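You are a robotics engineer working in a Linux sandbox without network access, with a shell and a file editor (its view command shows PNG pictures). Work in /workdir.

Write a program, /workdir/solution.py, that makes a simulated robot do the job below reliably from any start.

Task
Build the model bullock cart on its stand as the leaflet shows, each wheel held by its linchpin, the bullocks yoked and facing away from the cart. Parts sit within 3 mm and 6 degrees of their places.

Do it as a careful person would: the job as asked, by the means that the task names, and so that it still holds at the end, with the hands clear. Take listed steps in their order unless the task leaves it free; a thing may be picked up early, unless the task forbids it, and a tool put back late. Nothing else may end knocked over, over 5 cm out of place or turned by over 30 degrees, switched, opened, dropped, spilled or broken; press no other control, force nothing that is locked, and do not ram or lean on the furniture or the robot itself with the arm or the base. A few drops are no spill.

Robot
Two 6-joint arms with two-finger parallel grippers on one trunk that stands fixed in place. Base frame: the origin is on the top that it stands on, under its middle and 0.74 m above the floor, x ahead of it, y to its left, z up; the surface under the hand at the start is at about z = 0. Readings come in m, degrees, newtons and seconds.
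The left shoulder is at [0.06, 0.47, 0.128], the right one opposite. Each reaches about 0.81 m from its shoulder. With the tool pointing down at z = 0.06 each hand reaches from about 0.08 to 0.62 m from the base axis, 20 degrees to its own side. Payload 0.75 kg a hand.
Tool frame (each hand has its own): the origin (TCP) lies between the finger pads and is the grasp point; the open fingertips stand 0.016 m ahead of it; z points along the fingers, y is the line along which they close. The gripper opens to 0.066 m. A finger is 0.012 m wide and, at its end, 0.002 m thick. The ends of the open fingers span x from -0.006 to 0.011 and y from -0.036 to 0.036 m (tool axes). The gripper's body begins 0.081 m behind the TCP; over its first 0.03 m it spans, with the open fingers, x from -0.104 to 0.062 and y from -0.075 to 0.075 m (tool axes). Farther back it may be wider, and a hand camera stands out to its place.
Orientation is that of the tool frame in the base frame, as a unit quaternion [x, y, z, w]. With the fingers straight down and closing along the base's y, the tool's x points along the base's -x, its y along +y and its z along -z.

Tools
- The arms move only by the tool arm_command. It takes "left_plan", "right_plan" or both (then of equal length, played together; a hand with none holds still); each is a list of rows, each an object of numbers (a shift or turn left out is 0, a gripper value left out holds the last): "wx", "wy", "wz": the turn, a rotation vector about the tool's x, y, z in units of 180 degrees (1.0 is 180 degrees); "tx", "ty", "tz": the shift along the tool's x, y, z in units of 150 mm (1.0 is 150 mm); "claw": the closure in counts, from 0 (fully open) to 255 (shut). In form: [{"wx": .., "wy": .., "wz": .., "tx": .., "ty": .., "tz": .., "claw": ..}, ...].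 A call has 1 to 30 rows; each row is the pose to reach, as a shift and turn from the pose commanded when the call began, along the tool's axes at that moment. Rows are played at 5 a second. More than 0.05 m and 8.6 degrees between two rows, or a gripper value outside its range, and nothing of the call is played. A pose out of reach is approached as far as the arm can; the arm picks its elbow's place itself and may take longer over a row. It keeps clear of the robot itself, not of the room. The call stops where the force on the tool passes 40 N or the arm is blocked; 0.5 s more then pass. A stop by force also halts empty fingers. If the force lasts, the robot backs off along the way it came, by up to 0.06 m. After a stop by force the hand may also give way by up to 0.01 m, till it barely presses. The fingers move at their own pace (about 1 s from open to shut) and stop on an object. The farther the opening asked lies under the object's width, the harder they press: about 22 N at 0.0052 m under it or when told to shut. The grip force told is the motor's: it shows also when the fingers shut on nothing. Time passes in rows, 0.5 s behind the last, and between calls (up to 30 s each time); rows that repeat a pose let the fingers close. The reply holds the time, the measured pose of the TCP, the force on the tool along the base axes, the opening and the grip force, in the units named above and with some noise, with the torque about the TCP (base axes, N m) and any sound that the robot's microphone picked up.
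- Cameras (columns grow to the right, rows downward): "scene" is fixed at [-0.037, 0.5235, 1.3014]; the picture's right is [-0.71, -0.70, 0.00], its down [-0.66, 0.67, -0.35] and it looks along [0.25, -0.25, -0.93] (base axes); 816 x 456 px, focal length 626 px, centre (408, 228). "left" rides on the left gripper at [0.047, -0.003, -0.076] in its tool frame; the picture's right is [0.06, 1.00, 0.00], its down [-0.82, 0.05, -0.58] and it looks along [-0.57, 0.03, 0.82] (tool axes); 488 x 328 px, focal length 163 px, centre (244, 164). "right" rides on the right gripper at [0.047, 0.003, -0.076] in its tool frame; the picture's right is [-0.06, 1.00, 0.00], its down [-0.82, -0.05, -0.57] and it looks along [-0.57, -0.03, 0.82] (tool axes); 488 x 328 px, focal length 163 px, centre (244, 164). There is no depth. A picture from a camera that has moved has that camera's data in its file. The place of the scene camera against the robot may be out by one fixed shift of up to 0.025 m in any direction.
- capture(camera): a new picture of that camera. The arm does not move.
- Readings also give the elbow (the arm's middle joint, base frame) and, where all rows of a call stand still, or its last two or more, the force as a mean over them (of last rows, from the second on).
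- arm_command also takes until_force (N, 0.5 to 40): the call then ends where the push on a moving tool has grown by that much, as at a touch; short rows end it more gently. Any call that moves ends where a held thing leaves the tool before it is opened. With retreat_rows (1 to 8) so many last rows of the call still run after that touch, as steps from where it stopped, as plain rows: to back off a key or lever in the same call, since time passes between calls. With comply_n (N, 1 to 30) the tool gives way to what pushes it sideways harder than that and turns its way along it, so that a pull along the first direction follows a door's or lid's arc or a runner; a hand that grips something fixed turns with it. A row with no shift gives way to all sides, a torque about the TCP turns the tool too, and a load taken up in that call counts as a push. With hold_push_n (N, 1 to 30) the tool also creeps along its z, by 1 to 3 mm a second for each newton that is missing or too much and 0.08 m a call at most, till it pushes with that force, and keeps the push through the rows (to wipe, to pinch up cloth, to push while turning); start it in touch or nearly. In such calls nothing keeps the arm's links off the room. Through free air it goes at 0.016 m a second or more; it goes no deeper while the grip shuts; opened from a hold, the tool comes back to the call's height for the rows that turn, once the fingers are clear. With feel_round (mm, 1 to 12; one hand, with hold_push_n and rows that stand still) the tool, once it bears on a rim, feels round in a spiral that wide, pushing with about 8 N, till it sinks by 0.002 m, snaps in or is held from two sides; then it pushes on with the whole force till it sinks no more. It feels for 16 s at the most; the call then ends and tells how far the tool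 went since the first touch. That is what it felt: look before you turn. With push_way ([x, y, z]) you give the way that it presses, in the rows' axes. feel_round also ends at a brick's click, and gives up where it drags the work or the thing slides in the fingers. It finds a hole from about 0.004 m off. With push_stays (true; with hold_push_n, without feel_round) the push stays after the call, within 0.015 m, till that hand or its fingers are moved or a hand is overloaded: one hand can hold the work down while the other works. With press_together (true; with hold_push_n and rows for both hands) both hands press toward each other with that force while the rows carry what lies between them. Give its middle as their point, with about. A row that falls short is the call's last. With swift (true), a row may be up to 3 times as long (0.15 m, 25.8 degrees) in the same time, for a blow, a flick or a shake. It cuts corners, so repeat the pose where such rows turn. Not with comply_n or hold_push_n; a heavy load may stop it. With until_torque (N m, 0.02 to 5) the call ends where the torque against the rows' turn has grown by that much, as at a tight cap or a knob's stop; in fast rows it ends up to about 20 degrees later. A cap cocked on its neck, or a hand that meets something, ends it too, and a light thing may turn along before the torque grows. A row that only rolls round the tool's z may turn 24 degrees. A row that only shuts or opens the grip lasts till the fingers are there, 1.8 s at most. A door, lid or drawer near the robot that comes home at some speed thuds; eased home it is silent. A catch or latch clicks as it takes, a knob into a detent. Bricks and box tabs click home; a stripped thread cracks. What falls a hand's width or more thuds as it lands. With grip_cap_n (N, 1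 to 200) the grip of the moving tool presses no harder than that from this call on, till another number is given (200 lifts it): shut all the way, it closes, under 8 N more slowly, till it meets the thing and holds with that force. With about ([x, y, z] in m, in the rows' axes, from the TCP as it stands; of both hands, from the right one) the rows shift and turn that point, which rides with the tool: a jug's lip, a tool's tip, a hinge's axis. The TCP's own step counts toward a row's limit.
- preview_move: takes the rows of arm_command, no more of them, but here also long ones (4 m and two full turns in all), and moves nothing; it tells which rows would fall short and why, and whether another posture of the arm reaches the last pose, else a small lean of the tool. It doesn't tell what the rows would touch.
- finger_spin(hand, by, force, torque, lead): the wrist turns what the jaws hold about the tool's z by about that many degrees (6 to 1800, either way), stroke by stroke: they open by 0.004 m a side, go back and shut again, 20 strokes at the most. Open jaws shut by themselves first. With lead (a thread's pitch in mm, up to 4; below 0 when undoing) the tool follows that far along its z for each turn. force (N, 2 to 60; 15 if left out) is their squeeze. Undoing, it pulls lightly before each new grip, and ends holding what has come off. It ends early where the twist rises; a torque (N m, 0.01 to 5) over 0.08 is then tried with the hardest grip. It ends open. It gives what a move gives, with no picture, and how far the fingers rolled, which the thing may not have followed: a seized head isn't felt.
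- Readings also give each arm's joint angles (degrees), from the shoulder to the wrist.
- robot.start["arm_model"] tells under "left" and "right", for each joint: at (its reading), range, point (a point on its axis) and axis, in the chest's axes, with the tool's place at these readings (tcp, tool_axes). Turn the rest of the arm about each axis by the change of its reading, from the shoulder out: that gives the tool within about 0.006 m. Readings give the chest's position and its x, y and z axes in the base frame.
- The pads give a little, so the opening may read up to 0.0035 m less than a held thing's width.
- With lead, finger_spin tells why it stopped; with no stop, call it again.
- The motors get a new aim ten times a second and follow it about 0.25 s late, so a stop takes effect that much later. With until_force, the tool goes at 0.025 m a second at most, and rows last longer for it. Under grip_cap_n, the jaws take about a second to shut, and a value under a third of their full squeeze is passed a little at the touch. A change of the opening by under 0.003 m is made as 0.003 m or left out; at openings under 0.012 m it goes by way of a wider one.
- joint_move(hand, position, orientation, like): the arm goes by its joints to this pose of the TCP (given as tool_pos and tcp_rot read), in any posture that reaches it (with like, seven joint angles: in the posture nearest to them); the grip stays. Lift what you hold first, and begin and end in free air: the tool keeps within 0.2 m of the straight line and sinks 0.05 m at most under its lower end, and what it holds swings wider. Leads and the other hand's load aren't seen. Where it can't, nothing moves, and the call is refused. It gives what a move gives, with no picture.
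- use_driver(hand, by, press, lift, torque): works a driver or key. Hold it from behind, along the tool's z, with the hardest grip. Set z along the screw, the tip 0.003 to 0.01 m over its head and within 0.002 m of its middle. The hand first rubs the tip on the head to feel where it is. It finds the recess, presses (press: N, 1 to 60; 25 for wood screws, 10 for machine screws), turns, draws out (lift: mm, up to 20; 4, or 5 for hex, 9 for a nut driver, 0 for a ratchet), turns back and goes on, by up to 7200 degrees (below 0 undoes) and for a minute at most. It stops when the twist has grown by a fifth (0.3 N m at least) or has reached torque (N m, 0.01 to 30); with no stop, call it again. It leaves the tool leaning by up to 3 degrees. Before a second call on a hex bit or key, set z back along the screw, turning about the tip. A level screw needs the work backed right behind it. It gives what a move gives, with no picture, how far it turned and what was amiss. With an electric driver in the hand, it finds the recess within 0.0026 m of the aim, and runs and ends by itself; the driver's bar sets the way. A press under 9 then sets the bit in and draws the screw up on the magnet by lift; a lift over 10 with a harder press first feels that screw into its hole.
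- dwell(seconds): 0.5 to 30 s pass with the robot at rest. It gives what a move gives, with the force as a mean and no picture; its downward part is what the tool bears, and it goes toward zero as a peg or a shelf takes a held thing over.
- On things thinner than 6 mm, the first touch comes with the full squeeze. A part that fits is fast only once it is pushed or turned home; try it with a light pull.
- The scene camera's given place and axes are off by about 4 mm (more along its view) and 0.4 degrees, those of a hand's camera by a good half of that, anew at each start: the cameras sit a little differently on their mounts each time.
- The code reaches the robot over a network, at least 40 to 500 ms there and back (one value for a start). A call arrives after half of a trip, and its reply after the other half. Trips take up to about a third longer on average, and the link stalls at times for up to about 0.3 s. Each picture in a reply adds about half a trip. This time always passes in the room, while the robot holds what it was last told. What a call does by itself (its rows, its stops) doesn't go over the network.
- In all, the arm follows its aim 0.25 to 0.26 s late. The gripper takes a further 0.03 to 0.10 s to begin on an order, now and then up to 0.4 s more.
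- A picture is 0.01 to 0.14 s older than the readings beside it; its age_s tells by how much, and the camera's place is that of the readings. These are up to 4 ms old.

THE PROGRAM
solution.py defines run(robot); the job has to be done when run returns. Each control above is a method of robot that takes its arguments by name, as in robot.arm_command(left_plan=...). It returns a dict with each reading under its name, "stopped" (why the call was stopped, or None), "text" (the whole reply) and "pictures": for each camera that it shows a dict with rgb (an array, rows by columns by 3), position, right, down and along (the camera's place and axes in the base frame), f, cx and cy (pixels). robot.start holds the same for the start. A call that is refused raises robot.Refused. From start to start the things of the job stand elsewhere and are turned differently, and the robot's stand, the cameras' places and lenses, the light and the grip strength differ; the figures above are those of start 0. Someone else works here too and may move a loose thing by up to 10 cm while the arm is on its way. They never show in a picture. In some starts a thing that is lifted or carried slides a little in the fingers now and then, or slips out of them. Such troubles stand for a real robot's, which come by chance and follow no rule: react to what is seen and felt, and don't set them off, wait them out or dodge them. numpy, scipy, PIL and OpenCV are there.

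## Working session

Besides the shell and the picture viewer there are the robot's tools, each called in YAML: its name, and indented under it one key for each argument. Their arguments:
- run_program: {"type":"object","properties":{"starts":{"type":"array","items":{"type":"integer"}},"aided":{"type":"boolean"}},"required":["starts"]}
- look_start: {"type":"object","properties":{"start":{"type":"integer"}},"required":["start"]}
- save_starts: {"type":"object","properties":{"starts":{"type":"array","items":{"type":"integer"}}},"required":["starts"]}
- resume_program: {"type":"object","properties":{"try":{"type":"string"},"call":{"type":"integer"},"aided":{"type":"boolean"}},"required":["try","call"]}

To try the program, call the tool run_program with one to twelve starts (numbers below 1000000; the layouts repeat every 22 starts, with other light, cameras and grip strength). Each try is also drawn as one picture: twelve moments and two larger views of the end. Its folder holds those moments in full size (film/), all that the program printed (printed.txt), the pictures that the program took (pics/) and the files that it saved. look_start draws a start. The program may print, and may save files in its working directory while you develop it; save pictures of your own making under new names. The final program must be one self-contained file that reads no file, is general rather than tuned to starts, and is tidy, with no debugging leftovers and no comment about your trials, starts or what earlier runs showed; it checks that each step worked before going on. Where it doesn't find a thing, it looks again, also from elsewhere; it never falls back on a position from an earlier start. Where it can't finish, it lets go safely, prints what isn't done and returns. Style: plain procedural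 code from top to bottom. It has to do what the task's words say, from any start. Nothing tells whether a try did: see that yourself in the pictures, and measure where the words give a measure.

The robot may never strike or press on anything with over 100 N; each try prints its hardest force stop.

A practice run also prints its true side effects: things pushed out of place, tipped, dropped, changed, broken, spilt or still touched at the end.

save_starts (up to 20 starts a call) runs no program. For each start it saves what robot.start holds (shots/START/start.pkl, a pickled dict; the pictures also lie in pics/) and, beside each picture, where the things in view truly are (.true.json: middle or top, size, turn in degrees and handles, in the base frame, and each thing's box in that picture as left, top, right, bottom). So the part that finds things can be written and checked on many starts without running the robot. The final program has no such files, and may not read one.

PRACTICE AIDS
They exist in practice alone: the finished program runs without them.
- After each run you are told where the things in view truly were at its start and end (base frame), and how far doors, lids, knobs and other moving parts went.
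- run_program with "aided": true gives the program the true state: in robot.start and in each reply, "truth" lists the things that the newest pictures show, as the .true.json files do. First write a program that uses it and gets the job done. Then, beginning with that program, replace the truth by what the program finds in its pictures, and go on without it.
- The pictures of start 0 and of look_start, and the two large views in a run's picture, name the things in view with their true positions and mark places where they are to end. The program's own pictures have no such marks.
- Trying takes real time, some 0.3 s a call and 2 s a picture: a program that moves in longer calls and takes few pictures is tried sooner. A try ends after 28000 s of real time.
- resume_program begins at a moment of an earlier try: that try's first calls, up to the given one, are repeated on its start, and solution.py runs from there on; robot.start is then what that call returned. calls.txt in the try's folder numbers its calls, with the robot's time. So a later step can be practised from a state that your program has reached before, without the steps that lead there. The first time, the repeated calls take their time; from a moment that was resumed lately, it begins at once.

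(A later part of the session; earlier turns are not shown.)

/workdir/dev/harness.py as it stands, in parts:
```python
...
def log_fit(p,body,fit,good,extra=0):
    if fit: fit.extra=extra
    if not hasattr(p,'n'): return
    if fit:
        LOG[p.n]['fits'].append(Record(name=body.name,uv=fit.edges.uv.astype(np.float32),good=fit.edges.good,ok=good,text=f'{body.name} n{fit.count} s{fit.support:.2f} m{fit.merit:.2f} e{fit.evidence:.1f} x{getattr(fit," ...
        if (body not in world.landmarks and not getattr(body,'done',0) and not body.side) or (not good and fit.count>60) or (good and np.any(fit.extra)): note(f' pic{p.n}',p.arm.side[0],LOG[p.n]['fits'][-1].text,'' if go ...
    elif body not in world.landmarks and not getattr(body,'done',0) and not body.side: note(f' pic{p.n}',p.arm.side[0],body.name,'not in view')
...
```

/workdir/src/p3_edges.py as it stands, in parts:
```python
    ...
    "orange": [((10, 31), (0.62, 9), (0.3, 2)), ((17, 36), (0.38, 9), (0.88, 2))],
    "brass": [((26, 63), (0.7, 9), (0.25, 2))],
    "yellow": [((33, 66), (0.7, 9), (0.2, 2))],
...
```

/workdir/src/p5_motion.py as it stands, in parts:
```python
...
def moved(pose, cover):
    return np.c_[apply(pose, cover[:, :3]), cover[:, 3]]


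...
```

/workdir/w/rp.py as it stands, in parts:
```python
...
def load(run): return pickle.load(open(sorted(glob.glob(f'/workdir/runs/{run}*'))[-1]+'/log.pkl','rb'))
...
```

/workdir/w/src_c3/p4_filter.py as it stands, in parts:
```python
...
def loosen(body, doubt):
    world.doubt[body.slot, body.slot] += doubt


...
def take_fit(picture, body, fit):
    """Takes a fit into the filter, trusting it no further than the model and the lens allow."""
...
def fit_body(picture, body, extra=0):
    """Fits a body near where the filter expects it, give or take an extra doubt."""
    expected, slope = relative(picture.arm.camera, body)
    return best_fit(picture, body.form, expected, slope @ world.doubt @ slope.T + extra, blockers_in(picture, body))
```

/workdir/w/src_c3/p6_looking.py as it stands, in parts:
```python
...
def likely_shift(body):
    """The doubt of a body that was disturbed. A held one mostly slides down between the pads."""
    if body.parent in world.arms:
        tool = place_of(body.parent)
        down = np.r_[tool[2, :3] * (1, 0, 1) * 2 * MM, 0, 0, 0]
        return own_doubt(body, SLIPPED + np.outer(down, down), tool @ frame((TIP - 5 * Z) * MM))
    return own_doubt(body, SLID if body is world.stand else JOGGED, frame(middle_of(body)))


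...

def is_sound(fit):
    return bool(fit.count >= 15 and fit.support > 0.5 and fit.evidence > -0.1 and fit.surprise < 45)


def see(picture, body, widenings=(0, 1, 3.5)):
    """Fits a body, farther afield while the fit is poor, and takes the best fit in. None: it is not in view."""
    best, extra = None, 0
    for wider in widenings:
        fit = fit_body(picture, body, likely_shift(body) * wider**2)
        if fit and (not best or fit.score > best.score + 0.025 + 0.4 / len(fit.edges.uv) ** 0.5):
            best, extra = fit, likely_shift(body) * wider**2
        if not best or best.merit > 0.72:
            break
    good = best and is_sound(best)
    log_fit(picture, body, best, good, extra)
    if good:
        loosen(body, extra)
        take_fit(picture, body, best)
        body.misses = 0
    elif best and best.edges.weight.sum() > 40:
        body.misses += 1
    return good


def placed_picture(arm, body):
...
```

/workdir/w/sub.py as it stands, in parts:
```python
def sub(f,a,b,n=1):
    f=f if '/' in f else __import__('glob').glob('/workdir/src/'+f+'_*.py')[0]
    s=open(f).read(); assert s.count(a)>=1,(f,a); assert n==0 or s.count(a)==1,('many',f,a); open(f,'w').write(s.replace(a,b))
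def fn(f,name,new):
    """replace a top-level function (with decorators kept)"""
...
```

```bash
cd /workdir; cat src/p8_actions.py src/p6x_search.py
```

```text
# ---------------------------------------------------------------- taking, passing and seating a part

FINGERTIPS = np.array([TIP]) * MM


def lose(arm):
    part, arm.held = arm.held, None
    attach(part, None)
    part.known = False


def watch(arm, size, watcher=None):
    """Measures how the part lies in the hand, with the hand's own camera and perhaps the other's."""
    part = arm.held
    if arm.gap < 0.8 * MM:
        lose(arm)
        raise Setback("the %s has slipped out of the fingers" % part.name)
    disturb(part, size)
    before = part.pose
    seen = any([look(camera, part) for camera in (watcher, arm) if camera])
    slid = to_twist(frame(-TIP * MM) @ part.pose @ inv(before) @ frame(TIP * MM)) * U6
    if norm(slid[:3]) > 2 or norm(slid[3:]) > 5: note("SLID", part.name, slid, -place_of(arm)[2, :3])
    return seen


def confirm(body):
    """Makes sure of where a thing is, and looks for it if it is not where it was."""
    if not (body.known and (inspect(body) or inspect(body))):
        say("looking for", body.name)
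        find(body, [])
        inspect(body)


def close_on(arm, part, grip, way):
    """Brings the open hand in along a way to a grip on the part, and shuts it."""
    def tool(out):
        return frame(way * out) @ place_of(part) @ grip.tool

    set_gap(arm, opening(grip))
    travel(arm, tool(1.3))
    if look(arm, part) is False:
        raise Setback("the %s is not where it was" % part.name)
    try:
        settle(arm, line_between(arm, tool(1.3), tool(0.8)), FINGERTIPS, 0.6, 1.5 * MM, 3)
        if look(arm, part) is False:
            raise Setback("the %s is not where it was" % part.name)
        for _ in range(3):
            line = line_between(arm, tool(0.9), tool(0))
            if off_line(arm, line, FINGERTIPS, 0.8) < 1.1 * MM:
                break
            settle(arm, line, FINGERTIPS, 0.8, 0.7 * MM, 5)
            look(arm, part)
        note("at grip", to_twist(inv(tool(0)) @ place_of(arm)) * U6)
        set_gap(arm, 0)
        note("gap", arm.gap / MM, grip.width / MM)
        if not max(grip.width - 5 * MM, 1 * MM) < arm.gap < grip.width + 3 * MM:
            set_gap(arm, opening(grip))
            raise Setback("the fingers missed the " + part.name)
    except Setback:
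        shift(arm, way)
        disturb(part, 1)
        raise
    attach(part, arm)
    arm.held = part


def let_go(arm, way):
    """Opens the fingers a little and draws them off along a way; upward, at first by the shoulder alone."""
    set_gap(arm, arm.gap + LET_GO + 1 * MM)
    arm.held = None
    if unit(way)[2] > 0.99:
        follow(arm, arm.joints - np.outer((0, 5, 10, 14), dip(arm, place_of(arm))))
    shift(arm, way)


def set_down(arm):
    """Lays what a hand holds on a free place, to be found again later."""
    park(arm.other)
    for tool in resting_places(arm, arm.held):
        if travel_to_any(arm, [frame(25 * MM * Z) @ tool]):
            follow(arm, line_between(arm, place_of(arm), tool))
            break
    lose(arm)
    let_go(arm, 30 * MM * Z)


def pick(part):
    way = Z * 28 * MM
    arm, grip = plan_pick(part, way)
    park(arm.other)
    close_on(arm, part, grip, way)
    if is_on_axle(part):
        part.goal = nearest_seat(part)
        push_home(arm, part, line_between(arm, place_of(arm), tool_for(part, -1 * MM), 2.5 * MM), None)
        release(arm, part, None)
    else:
        shift(arm, way)
        watch(arm, 1.2)
        note("lifted", to_twist(inv(grip.tool) @ inv(part.pose)) * U6, arm.gap / MM)


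def hand_over(giver, part, grip):
    taker, places = giver.other, meeting_places(giver, part, grip)
    if not len(places):
        raise Setback("no place to pass the " + part.name)
    park(taker)
    travel(giver, places[0] @ inv(part.pose))
    watch(giver, 0.5)
    inspect(part)
    close_on(taker, part, grip, -(places[0] @ grip.tool)[:3, 2] * 25 * MM)
    let_go(giver, -place_of(giver)[:3, 2] * 35 * MM)
    watch(taker, 1.2, giver)
    note("passed", to_twist(inv(grip.tool) @ inv(part.pose)) * U6, taker.gap / MM)


def tool_for(part, out):
    """The pose of the hand that holds a part when that is so far out of its seat."""
    return place_of(part.base) @ frame(part.way * out) @ part.goal @ inv(part.pose)


def show(arm, part):
    """Holds a part out in the open, where the other hand's camera measures how it lies in the fingers."""
    seated = tool_for(part, 0)
    about = frame(-apply(seated @ part.pose, part.form.middle))
    tools = frame((0.3, 0.17 * SHOULDER[arm.side][1], 0.18)) @ np.array(ROUND) @ about @ seated
    costs = strain(arm, tools) + 0.4 * abs(joints_at(arm.side, tools) - joints_at(arm.side, seated)).max(1)
    park(arm.other)
    travel_to_any(arm, tools[cheapest(costs, 4)])
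    watch(arm, 0.5)
    seen = 0
    for _ in range(4):
        if inspect(part):
            seen += 1
        else:
            watch(arm, 2.5)
        note("shown", seen, vagueness(part, arm, part.feet) / MM)
        if seen and vagueness(part, arm, part.feet) < part.tolerance * (0.7 + 0.3 * seen):
            break
    park(arm.other)
    if not seen:
        raise Setback("the %s cannot be made out in the hand" % part.name)


def way_in(arm, part, spare):
    """Lines of readings: one that ends just before the seat, and one on from there a little way into it."""
    if part.way[2] == 0:
        before = tool_for(part, part.depth + (3 + spare) * MM)
        return (line_between(arm, tool_for(part, part.depth + STAND_OFF), before, 3 * MM),
                line_between(arm, before, tool_for(part, part.depth - 13 * MM), 2.5 * MM))
    # Going down by the shoulder alone leaves the other joints where they have settled.
    tool = tool_for(part, part.depth - 0.7 * MM)
    rim, down = readings_for(arm, tool), dip(arm, tool)
    heights = np.r_[part.kind.hover, np.arange(part.kind.hover - 5, -1, -3.3) + 5][:-1]
    return rim - np.outer(np.r_[heights, 5] + spare, down), rim + np.outer((-4, -2, 0, 1.5, 3), down)


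def aim(arm, part, watcher):
    """Brings a part to rest just before its seat. Gives the line on which it is to go in."""
    for attempt in range(6):
        watch(arm, 0.05, watcher)
        before, inside = way_in(arm, part, 0 if attempt else 4)
        feet, doubt = apply(part.pose, part.feet), vagueness(part, arm, part.feet)
        note("aim", off_line(arm, before, feet, 0.1) / MM, "doubt", doubt / MM, vagueness(part, part.base, part.feet) / MM, np.array(misfit(part)) * U6[1:4])
        if max(world.stand.misses, part.base.misses) > 1:
            raise Setback("the %s is not where it was" % part.base.name)
        if part.misses > 2 or doubt > 0.5 * MM + 1.5 * part.tolerance:
            raise Setback("the %s has shifted in the fingers" % part.name)
        if attempt == 5 or attempt and off_line(arm, before, feet, 0.1) < part.tolerance * (1 + 0.25 * attempt):
            return inside
        settle(arm, before, feet, 0.1, part.tolerance * (1 if attempt else 3))


def jog(part):
    """Allows for a touch having moved the stand and the part's base."""
    disturb(world.stand, 0.4)
    if part.base is world.bed:
        disturb(world.bed, 0.4)


def push_home(arm, part, line, watcher):
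    """Moves a part along a line, and on into its seat for as long as it follows. Gives how far out it stays."""
    before = min(misfit(part)[0], part.depth)
    for overshoot in (0, 1, 2, 2):
        follow(arm, line)
        jog(part)
        watch(arm, 0.4, watcher)
        out = misfit(part)[0]
        note("entered", np.array(misfit(part)) * U6[1:4], "hand", to_twist(inv(tool_for(part, 0)) @ place_of(arm)) * U6)
        if out < 1.5 * MM or out > before - 1.3 * MM and (part.way[2] or out > part.depth / 2):
            break
        before, end = out, 0.5 * MM if part.way[2] else -overshoot * MM
        line = line_between(arm, place_of(arm), tool_for(part, end), 2.5 * MM)
    return out


def check(part, seen=False):
    """Looks at a part until it is clear whether it sits in its place."""
    for _ in range(3):
        if seen and is_seated(part) and vagueness(part, part.base, [part.form.middle]) < 0.6 * MM:
            break
        seen = inspect(part)
        note("inspected", seen, np.array(misfit(part)) * U6[1:4], vagueness(part, part.base, [part.form.middle]) / MM)
    part.done = bool(seen) and is_seated(part)


def release(arm, part, watcher):
    attach(part, part.base)
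    sink = np.r_[part.way * misfit(part)[0], 0, 0, 0]
    let_go(arm, Z * 20 * MM)
    jog(part)
    disturb(part, 0.6)
    loosen(part, own_doubt(part, np.outer(sink, sink), place_of(part.base)))
    seen = any([look(camera, part) for camera in (arm, watcher) if camera])
    note("released", seen, np.array(misfit(part)) * U6[1:4], vagueness(part, part.base, [part.form.middle]) / MM)
    check(part, seen)
    if not part.done:
        raise Setback("the %s is not in its place" % part.name)


def seat(arm, part, goal):
    part.goal = goal
    show(arm, part)
    travel(arm, tool_for(part, part.depth + STAND_OFF))
    watch(arm, 0.1)
    arm.bound_for = [tool_for(part, part.depth * k) for k in (0, 0.5, 1)]
    views = good_views(arm.other, part, (0.12, 0.2), arm.bound_for[-1] @ inv(place_of(arm)))
    watcher = arm.other if travel_to_any(arm.other, views) else None
    arm.bound_for = []
    checkpoint("standoff")
    for attempt in range(3):
        # After a miss the aim is scattered a little, in case it has a steady error.
        scatter = 0.15 * MM * min(attempt + part.tries, 4)
        part.goal = frame(np.cross(part.way, world.chance.normal(size=3)) * scatter) @ goal
        out = push_home(arm, part, aim(arm, part, watcher), watcher)
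        if out < 0.53 * part.depth:
            return release(arm, part, watcher)
        say("miss", part.name, out / MM)
        shift(arm, place_of(part.base)[:3, :3] @ part.way * (part.depth + 10 * MM - out))
        jog(part)
        disturb(part, 0.2)
    raise Setback("the %s does not go in" % part.name)


# ---------------------------------------------------------------- finding things

WORK_AREA = np.array([(0.08, -0.34), (0.56, 0.72)])
SPOTS = np.array([(x, y, 0.02) for k, y in enumerate(np.linspace(-0.22, 0.62, 7)) for x in (0.21, 0.38)[::(-1) ** k]])
# The boards raise or sink what lies on them by about this much from a middle height.
SUPPORT = 10 * MM


def resting_poses(form, twins, rests):
    """The distinct ways in which a shape may lie on a level top, with its middle over the origin."""
    poses = []
    for rest, spin in itertools.product(rests, ROUND):
        axes = spin @ from_twist(np.r_[0, 0, 0, rest] * DEG)
        if all(abs((axes @ twins - other)[:, :3, :3]).max((1, 2)).min() > 0.01 for other in poses):
            poses.append(frame(-apply(axes, form.middle) * (1, 1, 0) - apply(axes, form.corners)[:, 2].min() * Z) @ axes)
    return poses


def rays_through(picture, uv):
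    return np.c_[(uv - picture.centre) / picture.f, np.ones(len(uv))]


def places_by_colour(picture, body, height, size):
    """Places at a height that the picture shows near the body's chief colour, where nothing known has it."""
    camera = place_of(picture.arm.camera)
    mask = likeness(picture, body.form.solids[0].paint, 0.7) > 0.5
    rays = rays_through(picture, np.c_[columns, rows])
    ways = rays @ camera[:3, :3].T
    reach = (camera[2, 3] / np.maximum(-ways[:, 2], 0.01))[:, None]
    spots = (camera[:3, 3] + ways * reach)[:, :2]
    free = np.flatnonzero(((spots > WORK_AREA[0] - 0.05) & (spots < WORK_AREA[1] + 0.05)).all(1))
    for other in world.arms + world.things:
        if other.known and (other.form is body.form or other not in world.landmarks):
            free = free[~hidden(other.form, inv(camera) @ place_of(other), (rays * reach)[free], 2.5 / picture.f)]
    mask = np.zeros(mask.shape, np.uint8)
    mask[rows[free], columns[free]] = 1
    step = int(np.clip(size / 9, 1, 6))
    rows, columns = np.nonzero(cv2.dilate(mask, np.ones((int(0.7 * size) | 1,) * 2))[::step, ::step])
    ways = unit(rays_through(picture, step * np.c_[columns, rows])) @ camera[:3, :3].T
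    places = camera[:3, 3] + ways * ((camera[2, 3] - height) / np.maximum(-ways[:, 2], 0.01))[:, None]
    near = norm(places - camera[:3, 3], axis=1) < 0.3 + 4 * body.form.radius
    return places[near & ((places[:, :2] > WORK_AREA[0]) & (places[:, :2] < WORK_AREA[1])).all(1)]


def sightings(picture, body):
    """A few poses, well apart, at which a picture may show a thing at rest."""
    camera, form, found = place_of(picture.arm.camera), body.form, []
    view, size = inv(camera), picture.f * form.radius / camera[2, 3]
    blur, floor = int(np.clip(size / 12 + 0.5, 1, 5)), SUPPORT * (body in world.parts)
    heights = np.round([apply(rest, form.middle)[2] for rest in body.rests], 3)
    for height in set(heights):
        places = places_by_colour(picture, body, floor + height, size) - height * Z
        cells = np.unique(np.round(unit(places - camera[:3, 3])[:, :2] / 0.35), axis=0, return_inverse=True)[1].ravel()
        for cell, rest in itertools.product(set(cells), np.array(body.rests)[heights == height]):
            here = places[cells == cell]
            edges = outline(picture, form, view @ frame(here.mean(0)) @ rest, [own_hand(picture.arm)])
            if len(edges.uv) > 15:
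                moves = np.tile(frame(), (len(here), 1, 1))
                moves[:, :3, 3] = (here - here.mean(0)) @ camera[:3, :3]
                scores = (merits(picture, thinned(edges, 100), moves, blur) - CHANCE_MERIT) * edges.weight.sum() ** 0.25
                found += [(scores[k], frame(here[k]) @ rest) for k in np.argsort(-scores)[:3]]
    poses = []
    for score, pose in sorted(found, key=lambda pair: -pair[0]):
        corners = form.corners[::len(form.corners) // 8]
        if all(norm(apply(pose, corners) - apply(other, corners), axis=1).max() > 0.45 * form.radius for other in poses):
            poses.append(pose)
        if len(poses) == 5:
            break
    return poses


def recall(postures):
    """Puts the arms, in thought, as they were when a picture was taken."""
    for arm, (joints, form) in zip(world.arms, postures):
        set_joints(arm, joints)
        arm.form = form


def put_at_rest(body, pose, lean, mm, degrees):
    tilt, sunk = (lean, 0.7 * SUPPORT / MM) if body in world.parts else (0.05, 0.3)
    put(body, pose, spread((mm, mm, sunk), (tilt, tilt, degrees)))


@lru_cache(300)
def guesses(picture, body, lean):
    """The best sightings of a thing in a picture, each with its fit."""
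    recall(picture.postures)
    found = []
    for pose in sightings(picture, body):
        put_at_rest(body, pose, lean, 3 + 0.04 * body.form.radius / MM, 6)
        fit = fit_body(picture, body) if share_in_view(picture, body) > 0.55 else None
        if fit and fit.evidence > -0.4:
            found.append(Record(picture=picture, pose=pose, fit=fit, promise=fit.evidence * fit.merit + 1))
    return sorted(found, key=lambda guess: -guess.promise)[:3]


def try_out(body, guess, pictures, lean):
    """Takes a guess for true and follows it through the other pictures. Gives the evidence of each."""
    recall(guess.picture.postures)
    put_at_rest(body, guess.pose, lean, 40, 20)
    take_fit(guess.picture, body, guess.fit)
    loose, evidence, shown = body in world.parts, [guess.fit.evidence], []
    for picture in pictures:
        recall(picture.postures)
        share, distance = share_in_view(picture, body), norm(middle_of(body) - place_of(picture.arm.camera)[:3, 3])
        if picture is not guess.picture and share > (0.6 if loose else 0.3) and distance < 0.3 + 3 * body.form.radius:
            shown.append((distance / share, picture))
    for _, picture in sorted(shown, key=lambda pair: pair[0])[:4 if loose else 11]:
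        recall(picture.postures)
        fit = fit_body(picture, body)
        if fit:
            evidence.append(fit.evidence)
            if is_sound(fit) and (loose or fit.merit > 0.6):
                take_fit(picture, body, fit)
    log_try(body, guess, evidence)
    return np.array(evidence)


def beliefs():
    return world.doubt.copy(), [dict(vars(body)) for body in world.bodies]


def believe(doubt, bodies):
    world.doubt = doubt.copy()
    for body, values in zip(world.bodies, bodies):
        vars(body).update(values)


def is_double(body):
    """Whether a thing has been put where another one of its kind is."""
    for other in world.things:
        if other.form is body.form and other.known and other is not body:
            apart = cKDTree(body.cover[:, :3]).query(apply(relative(body, other)[0], other.cover[:, :3]))[0]
            return (apart < 2.5 * MM + 0.03 * body.form.radius).mean() > 0.3
    return False


def identify(body, pictures, lean):
    """Puts a thing where some pictures bear out that it is. Failing that, gives the places worth a closer look."""
    now, before, trials = postures(), beliefs(), []
    found = [guess for picture in pictures for guess in guesses(picture, body, lean)]
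    for guess in sorted(found, key=lambda guess: -guess.promise)[:8 if body in world.parts else 4]:
        believe(*before)
        evidence = try_out(body, guess, pictures, lean) - 9 * is_double(body)
        guess.promise = 0.85 * min(guess.promise, evidence.sum() + 1)
        trials.append(Record(evidence=evidence, place=middle_of(body), beliefs=beliefs()))
    trials.sort(key=lambda trial: -trial.evidence.sum())
    best = np.sort(trials[0].evidence)[::-1] if trials else []
    sure = len(best) > 1 and best[0] > 1 and best[1] > 0.5 and best.mean() > 0.4
    believe(*(trials[0].beliefs if sure else before))
    body.known = sure
    note("identify", body.name, body.known, best, trials[0].place / MM if trials else "")
    recall(now)
    return [trial.place for trial in trials if trial.evidence.sum() > 0]


def pictures_of(point, arms, distance):
    """A picture of a point from above, with the first of some arms that gets there."""
    for arm in arms:
        with suppress(Setback):
            tools = views_of(arm, point, (distance, distance + 0.04), 0, 40)[0][:25]
            if len(tools):
                park(arm.other)
            if travel_to_any(arm, world.chance.permutation(tools)[:3]):
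                return [take_picture(arm)]
    return []


def keep_above_the_unknown():
    heights = [apply(rest, body.form.corners)[:, 2].max() for body in world.landmarks + world.parts
               for rest in body.rests if not body.known]
    world.floor = max(heights, default=0) + SUPPORT


def find(body, pictures):
    """Looks from ever more places, adding to the pictures, until a thing is found."""
    body.known, looked, last = False, [-9 * Z], np.clip(middle_of(body), (*WORK_AREA[0], 0), (*WORK_AREA[1], 0.05))
    keep_above_the_unknown()
    for attempt in range(60):
        hunches = identify(body, pictures, 2 if attempt < 25 else 12)
        if body.known:
            break
        hunches = [hunch for hunch in hunches if (norm(looked - hunch, axis=1) < 0.02).sum() < 3]
        if hunches and attempt % 4 < 3:
            point, distance = hunches[0], world.floor + 0.1
        else:
            spots = np.vstack([last, SPOTS])
            visits = (norm(spots[:, None] - looked, axis=2) < 1e-6).sum(1)
            point, distance = spots[np.argmin(0.3 * visits + norm(spots - last, axis=1))], 0.2
        looked.append(point)
        pictures += pictures_of(point, free_arms(point), distance)
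    world.floor, body.misses = 0, 0
    if not body.known:
        raise Defeat("the %s is nowhere to be seen" % body.name)


def survey():
    """Looks over the table with both hands and finds the stand, the boards and the parts."""
    keep_above_the_unknown()
    pictures = []
    for arm in world.arms:
        for gap in (20 * MM, FULL_GAP):
            set_gap(arm, gap)
            picture = take_picture(arm)
            see(picture, arm, (0,))
        pictures.append(picture)
    left, right = world.arms
    for arm, spots in ((right, SPOTS[SPOTS[:, 1] < 0.25][::-1]), (left, SPOTS[SPOTS[:, 1] > 0.05])):
        for spot in spots:
            pictures += pictures_of(spot, [arm], 0.23)
    for body in world.landmarks:
        find(body, pictures)
    # The leaflet leans away behind all three, and other things lie to either side of them.
    corners = np.vstack([apply(place_of(body), body.form.corners) for body in world.landmarks])
    world.span = corners[:, 1].min() - 0.02, corners[:, 1].max() + 0.06
    put(world.leaflet, frame((corners[:, 0].max() + 0.01, middle_of(world.stand)[1], 0)), spread(1, 1))
    for part in sorted(world.parts, key=lambda part: -part.form.radius):
        find(part, pictures)
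```

```bash
cd /workdir; cat dev/harness.py dev/lib.py w/sub.py w/n.sh w/rp.py w/bb.sh; ls runs; ls w | tr '\n' ' '
```

```text
"""development only: logging, truth"""
from lib import *
import lib,os
LOG=[]; T0=time.time(); NPIC=[0]; TRUTH={}
np.set_printoptions(precision=2,suppress=True,linewidth=200)
OUT=open('notes.txt','w') if os.getcwd().startswith('/workdir/runs') else sys.stdout
def note(*a):
    OUT.write(f'[{Rob.calls}] '+' '.join(f'{x:.2f}' if isinstance(x,float) else str(x) for x in a)+'\n'); OUT.flush()
def say(*a): note(*a); print(f'[{Rob.calls}]',*[f'{x:.2f}' if isinstance(x,float) else x for x in a])
class Rob:
    calls=0
    def __init__(s,robot): s.r=robot; s.start=robot.start; s.Refused=robot.Refused; s.keep(robot.start)
    def keep(s,r):
        if r.get('truth'):
            s.truth=r['truth']
            for t in r['truth']: TRUTH.setdefault(t['name'],[]).append(t)
    def __getattr__(s,n):
        if n.startswith('__'): raise AttributeError(n)
        def f(**kw):
            r=getattr(s.r,n)(**kw); Rob.calls+=1; s.keep(r)
            if n!='capture': s.last=r
            if r.get('stopped') or 'out of reach' in r.get('text',''): note('!!',n,r.get('stopped'),' '.join(l for l in r['text'].split('\n') if not l.startswith(('left_','right_','chest')))[:400])
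            return r
        return f
def state():
    return dict(span=world.span,doubt=world.doubt.copy(),bodies={b.name:dict(pose=b.pose.copy(),parent=b.parent and b.parent.name,known=b.known,**({k:np.copy(getattr(b,k)) for k in('joints','offsets','lag','command','gap')} if b.side else {}),
        held=b.held.name if b.side and b.held else None,extra={k:v for k,v in vars(b).items() if k in('done','tries','misses','goal')}) for b in world.bodies})
def restore(S):
    world.doubt=S['doubt'].copy(); world.span=S.get('span',(-1,1)); N={b.name:b for b in world.bodies}
    for n,d in S['bodies'].items():
        b=N[{'left board':'first board','right board':'second board'}.get(n,n)]; b.pose=d['pose'].copy(); b.parent=N.get(d['parent']); b.known=d['known']; vars(b).update(d.get('extra',{}))
        if b.side:
            for k in('joints','offsets','lag','command'): setattr(b,k,d[k].copy())
            b.gap=float(d['gap']); b.form=hand_shape(b.gap); b.held=N.get(d['held'])
def checkpoint(tag=''):
    pickle.dump(state(),open(f'cp{Rob.calls}.pkl','wb')); note('CHECKPOINT',Rob.calls,tag,'real %.0f'%(time.time()-T0))
_take=lib.take_picture
def take_picture(arm):
    p=_take(arm); p.n=len(LOG)
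    LOG.append(dict(call=Rob.calls,side=arm.side,rgb=p.rgb.astype(np.uint8),f=p.f,centre=p.centre,state=state(),fits=[],truth=getattr(world.robot,'truth',None)))
    return p
def log_try(b,g,ev): pass
lib.log_try=log_try
def log_fit(p,body,fit,good,extra=0):
    if fit: fit.extra=extra
    if not hasattr(p,'n'): return
    if fit:
        LOG[p.n]['fits'].append(Record(name=body.name,uv=fit.edges.uv.astype(np.float32),good=fit.edges.good,ok=good,text=f'{body.name} n{fit.count} s{fit.support:.2f} m{fit.merit:.2f} e{fit.evidence:.1f} x{getattr(fit,"surprise",0):.0f}'+(' WIDE' if np.any(getattr(fit,'extra',0)) else ''),pose=fit.pose))
        if (body not in world.landmarks and not getattr(body,'done',0) and not body.side) or (not good and fit.count>60) or (good and np.any(fit.extra)): note(f' pic{p.n}',p.arm.side[0],LOG[p.n]['fits'][-1].text,'' if good else 'REJECT')
    elif body not in world.landmarks and not getattr(body,'done',0) and not body.side: note(f' pic{p.n}',p.arm.side[0],body.name,'not in view')
def save(): pickle.dump(LOG,open('log.pkl','wb'))
lib.note=note; lib.log_fit=log_fit; lib.take_picture=take_picture
def Rz(d): return turn(Z,d*DEG)
def truth_pose(t):
    n=t['name']; c=np.array(t['centre']); y=t.get('yaw',0); up=t.get('tilt',0)<45; f=t.get('foot_top_z',[0])[0]
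    at=lambda R,mid:frame(c-R[:3,:3]@np.array(mid)*MM)@R
    if n=='cart stand': return frame(c*[1,1,0])@Rz(y-90)
    if 'board' in n: return frame(c*[1,1,0])@Rz(y+90)
    if n=='cart leaflet': return frame((c[0]-.0965,c[1],0))@Rz(y+90)
    if n=='cart wheel': return at(Rz(y)@turn(X,np.pi/2) if not up else Rz(y),(0,0,0))
    if n=='brass linchpin': return at(Rz(y) if up else Rz(y)@turn(X,np.pi/2),(0,0,18.5))
    if 'doll' in n: return at(Rz(y),(0,0,20.7))
    if 'bullock' in n: return at(Rz(y-90),(10,0,42.7))
    if n=='cart bed': return at(Rz(y-90),(-9.5,0,13))
    if 'rail' in n: return at(Rz(y+90),(0,0,21.5))
    if 'yoke' in n: return at(Rz(y+90),(0,0,5))
lib.say=say; lib.checkpoint=checkpoint
NAMES={'cart stand':['stand'],'cart wheel board':['first board'],'cart body board':['second board'],'cart leaflet':['leaflet'],'cart wheel':['left wheel','right wheel'],'brass linchpin':['left linchpin','right linchpin'],'white toy bullock':['white bullock'],'black toy bullock':['black bullock'],'cart bed':['bed'],'cart side rail':['left rail','right rail'],'green peg doll':['doll'],'cart yoke':['yoke']}
def init_truth():
    B={b.name:b for b in world.things}
    for n,T in TRUTH.items():
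        for t in sorted(T,key=lambda t:t['centre'][1]):
            free=[B[k] for k in NAMES.get(n,[]) if not B[k].known]
            if free and not any(B[k].known and norm(middle_of(B[k])-t['centre'])<.015 for k in NAMES[n]):
                b=free[0]; put(b,truth_pose(t),spread((2,2,.3),(.05,.05,1)) if b in world.landmarks else spread(1.5,1.5))
def calib():
    init_truth()
    for a,pts in zip(world.arms,([(.33,.2,.02),(.35,.42,.02),(.22,.55,.02),(.2,.36,.02),(.35,.1,.02)],[(.35,-.04,.02),(.35,.12,.02),(.3,-.1,.02)])):
        see(take_picture(a),a,(0,)); park(a.other)
        for p in pts:
            V,c=views_of(a,np.array(p),(.22,.3),10,45); travel(a,V[min(5,len(V)-1)]); look(a); init_truth()
        set_gap(a,.02); see(take_picture(a),a,(0,)); set_gap(a,.066)
        note(a.side,a.offsets/DEG,to_twist(inv(MOUNTS[a.side])@a.camera.pose)*U6)
    say('unknown',[b.name for b in world.things if not b.known])
def start_no(): return int(os.getcwd().split('start')[-1])
def survey_truth():
    init_truth()
    for a in world.arms: see(take_picture(a),a,(0,))
    for a,pts in zip(world.arms,([(.38,.2),(.4,.42),(.22,.55),(.22,.35),(.22,.12)],[(.4,-.02),(.36,-.17),(.22,-.08),(.3,.12)])):
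        park(a.other)
        for p in pts:
            V,c=views_of(a,np.r_[p,.02],(.26,.31),0,35); travel_to_any(a,V[:5]); look(a); init_truth()
        set_gap(a,.02); see(take_picture(a),a,(0,)); set_gap(a,.066)
    say('unknown',[b.name for b in world.things if not b.known])
def resume(robot,run,call):
    """continue lib.run from a checkpoint of an earlier try"""
    def set_up_(r):
        keep=lib.renew_command; lib.renew_command=lambda a:None
        _set_up(Record(start=pickle.load(open('/workdir/shots/0/start.pkl','rb')))); lib.renew_command=keep; world.robot=r
    def survey_():
        restore(pickle.load(open(f'/workdir/runs/{run}/cp{call}.pkl','rb'))); Rob.calls=call
    lib.set_up=set_up_; lib.survey=survey_; lib.run(Rob(robot))
_set_up=lib.set_up
import glob,pickle,sys,time
for _f in sorted(glob.glob('/workdir/src/p*.py')): exec(compile(open(_f).read(),_f,'exec'))
np.set_printoptions(precision=2,suppress=True,linewidth=200)
U6=np.array([1e3,1e3,1e3,57.3,57.3,57.3])
def mkpic(p):
    R=Rotation.from_matrix(np.array([p['right'],p['down'],p['along']],float).T).as_matrix()
    return Record(rgb=p['rgb'].astype(np.float32),light=(p['rgb'].astype(np.float32)/255)**2.2,f=p['f'],centre=np.array([p['cx']-.5,p['cy']-.5]),paints={},given=frame(p['position'],R))
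def draw(pic,EE,s=2,crop=None,text='',r=None):
    im=cv2.resize(pic.rgb[...,::-1].astype(np.uint8),None,fx=s,fy=s,interpolation=cv2.INTER_CUBIC)
    for E in EE:
        for i,p in enumerate(E.uv):
            ok=E.good[i] if hasattr(E,'good') else None
            cv2.circle(im,tuple(int(round(x)) for x in((p+.5)*s-.5)*16),int(16*(r or 0.5+s/8)),(255,255,0) if ok is None else (0,255,0) if ok else (255,0,255),-1,cv2.LINE_AA,4)
    if crop is not None:
        c=[int(max(0,v)*s) for v in crop]; im=im[c[1]:c[3],c[0]:c[2]].copy()
    if im.size==0: im=np.zeros((20,20,3),np.uint8)
    cv2.putText(im,text,(3,14),0,.5,(0,0,0),3); cv2.putText(im,text,(3,14),0,.5,(255,255,255),1)
    return im
def tile(ims,cols,out='/workdir/w/a.png'):
    ims=list(ims); H=max(i.shape[0] for i in ims); W=max(i.shape[1] for i in ims)
    ims=[cv2.copyMakeBorder(i,0,H-i.shape[0],0,W-i.shape[1],0) for i in ims]
    while len(ims)%cols: ims.append(ims[0]*0)
    cv2.imwrite(out,np.vstack([np.hstack(ims[i:i+cols]) for i in range(0,len(ims),cols)]))
def zoom(pic,EE,size=380,text='',pad=8,centre=None):
    uv=np.vstack([E.uv for E in (centre or EE)]); c=(uv.min(0)+uv.max(0))/2; h=np.ptp(uv,axis=0).max()/2+pad; s=size/2/h
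    M=np.array([[s,0,size/2-s*c[0]],[0,s,size/2-s*c[1]]]); im=cv2.warpAffine(pic.rgb[...,::-1].astype(np.uint8),M,(size,size),flags=cv2.INTER_CUBIC)
    for E in EE:
        for i,p in enumerate(E.uv):
            ok=E.good[i] if hasattr(E,'good') else None
            cv2.circle(im,tuple(int(round(x)) for x in(M@[*p,1])*16),16,(255,255,0) if ok is None else (0,255,0) if ok else (255,0,255),-1,cv2.LINE_AA,4)
    cv2.putText(im,text,(3,14),0,.5,(0,0,0),3); cv2.putText(im,text,(3,14),0,.5,(255,255,255),1)
    return im
def sub(f,a,b,n=1):
    f=f if '/' in f else __import__('glob').glob('/workdir/src/'+f+'_*.py')[0]
    s=open(f).read(); assert s.count(a)>=1,(f,a); assert n==0 or s.count(a)==1,('many',f,a); open(f,'w').write(s.replace(a,b))
def fn(f,name,new):
    """replace a top-level function (with decorators kept)"""
    import re
    f=__import__('glob').glob('/workdir/src/'+f+'_*.py')[0]; s=open(f).read()
    m=re.search(r'^def '+name+r'\(.*?(?=\n\n\n|\n\Z|\Z)',s,re.S|re.M); assert m,name
    if new.strip(): s=s[:m.start()]+new.strip('\n')+s[m.end():]
    else: s=s[:m.start()].rstrip('\n')+s[m.end():]
    open(f,'w').write(s)
# n.sh run from to [grep -v pattern]
awk -F'[][]' -v a=$2 -v b=$3 '/^\[/{c=$2} c>=a&&c<=b' /workdir/runs/$1*/notes.txt | grep -v -E "${4:-ZZZ}" | sed 's/np.float64//g; s/  */ /g; s/ (([0-9.]*), ([0-9.]*))//' | cut -c1-${5:-170}
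import sys; sys.path.insert(0,'/workdir/dev')
from harness import *
import harness
def boot():
    lib.renew_command=lambda a:None
    set_up(Record(start=pickle.load(open('/workdir/shots/0/start.pkl','rb')))); list_things()
    return {b.name:b for b in world.bodies}
def load(run): return pickle.load(open(sorted(glob.glob(f'/workdir/runs/{run}*'))[-1]+'/log.pkl','rb'))
def pic_at(L,i,B,state=True):
    e=L[i]
    if state: restore(e['state'])
    p=as_picture(B[e['side']],dict(rgb=e['rgb'],f=e['f'],cx=e['centre'][0]+.5,cy=e['centre'][1]+.5)); p.n=len(LOG); LOG.append(dict(fits=[])); return p
if __name__=='__main__':
    B=boot(); L=load(sys.argv[1]); b=B[sys.argv[3]]; ims=[]
    for i in map(int,sys.argv[2].split(',')):
        p=pic_at(L,i,B); p0=b.pose.copy(); t=time.time(); ok=see(p,b); C=frame((TIP-5*Z)*MM)
        print(i,ok,to_twist(inv(C)@b.pose@inv(p0)@C)*U6,'%.1fs'%(time.time()-t)); ims.append(zoom(p,LOG[-1]['fits'][-1:],330,pad=22))
    tile(ims,5)
export OMP_NUM_THREADS=1 OPENBLAS_NUM_THREADS=1; cd /workdir
python3 w/bench.py 1 0 $@ > w/o0.txt & python3 w/bench.py 3 1 $@ > w/o1.txt; wait; echo "$@" $(sed 's/.*TOTAL//' w/o0.txt w/o1.txt)
003_start10
004_start0
005_start0
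005_start12
006_start0
007_start0
007_start5
008_start0
009_start0
010_start0
011_start0
012_start0
013_start0
014_start0
015_start0
015_start1
016_start0
016_start1
017_start0
018_start0
018_start1
018_start2
019_start10
019_start12
019_start15
019_start3
019_start4
019_start5
019_start6
019_start7
020_start4
021_start0
021_start10
021_start4
022_start0
022_start4
M0.pkl M1.pkl a.png a0.png a1.png a2.png a3.png a_left.png a_right.png b.png b1.py ba8.pkl ba8b.pkl ba8c.pkl ba_bed.png ba_bullock.png ba_doll.png ba_pin.png ba_rail.png ba_wheel.png ba_yoke.png base.pkl bb.sh bench.pkl bench.py cal8.pkl col.pkl col.py d1.py d2.py d_a.pkl d_b.pkl dd.sh f1.py grid.py ims_10.pkl ims_12.pkl ims_15.pkl ims_3.pkl ims_4.pkl ims_7.pkl kb.py kb_018_start0.pkl kb_018_start1.pkl kb_018_start2.pkl kin0.pkl kin12.pkl l.py mask.png mk.sh mkbench.py mont.py mv.py n.sh o0.txt o1.txt p1.py par.pkl par_bed.pkl par_bullock.pkl par_doll.pkl par_pin.pkl par_rail.pkl par_wheel.pkl par_yoke.pkl q1.py q2.py q3.py q4.py q5.py q6.py q7.py q8.py rp.py s0_left.png s0_right.png s0_scene.png src_c2 src_c3 src_old sub.py t.py tab.py tri.py v.py z.py z1.py z2.py 
```

```bash
cd /workdir; cp -r src w/src_c4; cat w/bench.py; cat w/t.py; cat w/v.py; python3 - <<'E'
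import pickle
import sys; sys.path.insert(0,'/workdir/w')
from rp import *
L=load('022_start0')
for i in (106,107,108,109,110,232,233,234,235):
    e=L[i]; print(i,e['call'],e['side'],[(t['centre'],t.get('tilt'),t.get('yaw')) for t in e['truth'] if 'pin' in t['name']])
print([t for t in L[108]['truth'] if 'stand' in t['name']])
E
```

```text
import sys; sys.path.insert(0,'/workdir/w')
from rp import *
harness.note=lambda *a:None
[setattr(lib,a.split('=')[0],eval(a.split('=')[1])) for a in sys.argv[3:]]
B=boot(); C=pickle.load(open('/workdir/w/bench.pkl','rb'))[int(sys.argv[2])::2]; rng=np.random.default_rng(1); R={}; size=float(sys.argv[1]); ims=[]
for c in C:
    b=B[c['name']]; p=pic_at([c['e']],0,B); cam=p.arm.camera
    E=outline(p,b.form,c['pose'],blockers_in(p,b))
    ref=fine_fit(p,b.form,c['pose'],c['pose'],spread(1,1),blockers_in(p,b)); ref=ref.merit if ref else 0
    b.pose=b.pose@inv(relative(cam,b)[0])@c['pose']@from_twist(rng.multivariate_normal(np.zeros(6),likely_shift(b)*size**2+spread(.2,.1)))
    disturb(b,min(size,1)*.8+.1); t=time.time(); ok=see(p,b); t=time.time()-t
    E2=outline(p,b.form,relative(cam,b)[0],[]); k=cKDTree(np.c_[E2.uv,E2.normal*4]).query(np.c_[E.uv,E.normal*4])[1]; d=E2.uv[k]-E.uv; err=np.percentile(np.maximum(abs((d*E2.normal[k]).sum(1)),norm(d,axis=1)-1.5)[E.weight==1],90) if (E.weight==1).any() else 0; F=LOG[-1]['fits']
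    R.setdefault(c['name'].split()[-1],[]).append((bool(ok) and err<1,bool(ok) and err>1.5,not ok,t,float(F[-1].text.split(' m')[-1][:4]) if F else 0,0)); R[c['name'].split()[-1]][-1]=R[c['name'].split()[-1]][-1][:5]+(bool(ok) and err>1.5 and R[c['name'].split()[-1]][-1][4]<ref-.04,)
    if ok and err>1.5 and len(ims)<20 and sum(x[1] for x in R[c['name'].split()[-1]])<5: ims.append(zoom(p,F[-1:],300,c['tag'][2:].replace('_start','.')+' r%.2f'%ref+F[-1].text[F[-1].text.rindex(' m'):],pad=14))
print(sys.argv[1:],' | '.join(f'{k} {len(v)}: ok{np.sum(v,0)[0]:.0f} bad{np.sum(v,0)[1]:.0f} lost{np.sum(v,0)[2]:.0f} m{np.median(v,0)[4]:.2f}' for k,v in sorted(R.items())), 'TOTAL',np.sum(sum(R.values(),[]),0)[[0,1,2,3,5]])
if ims: tile(ims,5,f'/workdir/w/a{sys.argv[2]}.png')
# t.py run from to truthname estname: true vs estimated (state before each picture)
import sys; sys.path.insert(0,'/workdir/w')
from rp import *
B=boot(); L=load(sys.argv[1]); b=B[sys.argv[4]]; tn=[k for k,v in NAMES.items() if b.name in v][0]
for i in range(int(sys.argv[2]),min(int(sys.argv[3])+1,len(L)-1)):
    restore(L[i+1]['state'])
    for a in world.arms: a.joints=L[i]['state']['bodies'][a.name]['joints']
    T=[t for t in L[i]['truth'] or [] if t['name']==tn]; S=[t for t in L[i]['truth'] or [] if t['name']=='cart stand']
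    m=middle_of(b)
    if S: m=m+(np.array(S[0]['centre'])-middle_of(world.stand))*(1,1,0)
    if T:
        t=min(T,key=lambda t:norm(t['centre']-m)); print(i,L[i]['call'],L[i]['side'][0],'true',t['centre'],'tilt',t.get('tilt'),'yaw',t.get('yaw'),'| est-true',np.round((m-t['centre'])/MM,1),'tilt %.0f'%(np.arccos(place_of(b)[2,2])/DEG))
# v.py run idx,idx,a-b [size] [cols] [name to zoom on|-] 
import sys; sys.path.insert(0,'/workdir/dev')
from lib import *
run=sorted(glob.glob(f'/workdir/runs/{sys.argv[1]}*'))[-1]; L=pickle.load(open(run+'/log.pkl','rb'))
I=[]
for s in sys.argv[2].split(','):
    I+=list(range(int(s.split('-')[0]),int(s.split('-')[1])+1)) if '-' in s else [int(s)]
size=float(sys.argv[3]) if len(sys.argv)>3 else 1; cols=int(sys.argv[4]) if len(sys.argv)>4 else 3; name=sys.argv[5] if len(sys.argv)>5 else '-'; bare=len(sys.argv)>6
ims=[]
for i in I:
    if i>=len(L): continue
    e=L[i]; p=Record(rgb=e['rgb']); F=e['fits']
    if name=='-': ims.append(draw(p,[] if bare else F,size,text=f"{i} {e['side'][0]} "+' '.join(f.name[:6]+('' if f.ok else '!') for f in F)))
    else:
        C=[f for f in F if name in f.name]
        if C: ims.append(zoom(p,[] if bare else F,int(size),f"{i} {e['side'][0]} "+C[-1].text,pad=22,centre=C[-1:]))
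tile(ims,cols)
106 260 left [([0.191, 0.578, 0.006], 90, 168.0), ([0.398, 0.144, 0.068], 8, -166.0)]
107 262 left [([0.191, 0.578, 0.006], 90, 168.0), ([0.398, 0.144, 0.068], 8, -166.0)]
108 264 left [([0.191, 0.578, 0.006], 90, 168.0), ([0.398, 0.144, 0.068], 8, -166.0)]
109 268 left [([0.191, 0.578, 0.006], 90, 168.0), ([0.398, 0.144, 0.068], 8, -166.0)]
110 270 left [([0.191, 0.578, 0.006], 90, 168.0), ([0.398, 0.144, 0.068], 8, -166.0)]
232 602 left [([0.389, 0.263, 0.068], 1, -96.0), ([0.398, 0.144, 0.068], 8, -166.0)]
233 606 left [([0.39, 0.263, 0.068], 8, -96.0), ([0.398, 0.144, 0.068], 8, -166.0)]
234 607 right [([0.39, 0.263, 0.068], 8, -96.0), ([0.398, 0.144, 0.068], 8, -166.0)]
235 611 left [([0.39, 0.263, 0.068], 8, -96.0), ([0.398, 0.144, 0.068], 8, -166.0)]
[{'name': 'cart stand', 'centre': [0.328, 0.199, 0.04], 'size': [0.16, 0.27, 0.079], 'yaw': -86.0, 'tilt': 0, 'foot_top_z': [0.0, 0.079]}]
```

```bash
cd /workdir; cat > w/e1.py <<'E'
import sys; sys.path.insert(0,'/workdir/w')
from sub import *
sub('p3','"brass": [((26, 63), (0.7, 9), (0.25, 2))]','"brass": [((26, 63), (0.7, 9), (0.14, 2))]')
# --- see
sub('p6','SLID if body is world.stand else JOGGED','SLID if body in world.landmarks else JOGGED')
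fn('p6','is_sound','''
def is_sound(fit):
    return bool(fit.count >= 15 and fit.surprise < 45 and fit.support > (0.5 if fit.evidence > -0.1 else 0.9))


def outdoes(fit, other):
    """Whether a fit from farther afield is so much better that the body must have moved."""
    margin = 0.025 + 0.4 / len(fit.edges.uv) ** 0.5
    return fit.score > other.score + margin and (fit.support > other.support + 0.06 or not is_sound(other))
''')
fn('p6','see','''
def see(picture, body, widenings=(0, 1, 3.5)):
    """Fits a body, farther afield while the fit is poor, and takes the best fit in. None: it is not in view."""
    best, extra = None, 0
    for wider in widenings:
        fit = fit_body(picture, body, likely_shift(body) * wider**2)
        if fit and (not best or outdoes(fit, best)):
            best, extra = fit, likely_shift(body) * wider**2
        if not best or is_sound(best) and (best.merit > 0.72 or best.support > 0.88):
            break
    good = best and is_sound(best)
    log_fit(picture, body, best, good, extra)
    if good:
        loosen(body, extra)
        take_fit(picture, body, best)
        body.misses = 0
    elif best and best.edges.weight.sum() > 40:
        body.misses += 1
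    return good
''')
E
python3 w/e1.py; sh w/bb.sh
```

```text
[225. 8. 1. 59.87 1. ] [191. 29. 2. 110.83 14. ]
```

```bash
cd /workdir; cat w/o0.txt w/o1.txt; python3 - <<'E'
import sys; sys.path.insert(0,'/workdir/w')
from sub import *
sub('p6','best.support > 0.88','best.support > SUP')
sub('p6','other.support + 0.06','other.support + GAIN')
sub('p6','def is_sound','SUP=.88;GAIN=.06\ndef is_sound')
E
sh w/bb.sh SUP=1; sh w/bb.sh SUP=1 GAIN=0; sh w/bb.sh SUP=.93 GAIN=0.02
```

```text
['1', '0'] bed 31: ok26 bad2 lost0 m0.72 | bullock 35: ok35 bad0 lost0 m0.65 | doll 14: ok12 bad1 lost0 m0.83 | linchpin 18: ok13 bad2 lost1 m0.71 | rail 40: ok37 bad1 lost0 m0.71 | stand 55: ok53 bad2 lost0 m0.79 | wheel 34: ok34 bad0 lost0 m0.69 | yoke 15: ok15 bad0 lost0 m0.75 TOTAL [225.     8.     1.    59.87   1.  ]
['3', '1'] bed 31: ok24 bad5 lost1 m0.75 | bullock 39: ok36 bad3 lost0 m0.65 | doll 19: ok10 bad5 lost0 m0.85 | linchpin 15: ok9 bad4 lost1 m0.72 | rail 49: ok34 bad7 lost0 m0.69 | stand 39: ok38 bad0 lost0 m0.77 | wheel 37: ok28 bad5 lost0 m0.67 | yoke 12: ok12 bad0 lost0 m0.81 TOTAL [191.    29.     2.   110.83  14.  ]
SUP=1 [225. 8. 1. 82.45 1. ] [193. 28. 2. 121.74 14. ]
SUP=1 GAIN=0 [226. 8. 1. 83.36 1. ] [199. 25. 2. 118.12 11. ]
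SUP=.93 GAIN=0.02 [226. 8. 1. 68.49 1. ] [199. 24. 2. 104.82 11. ]
```

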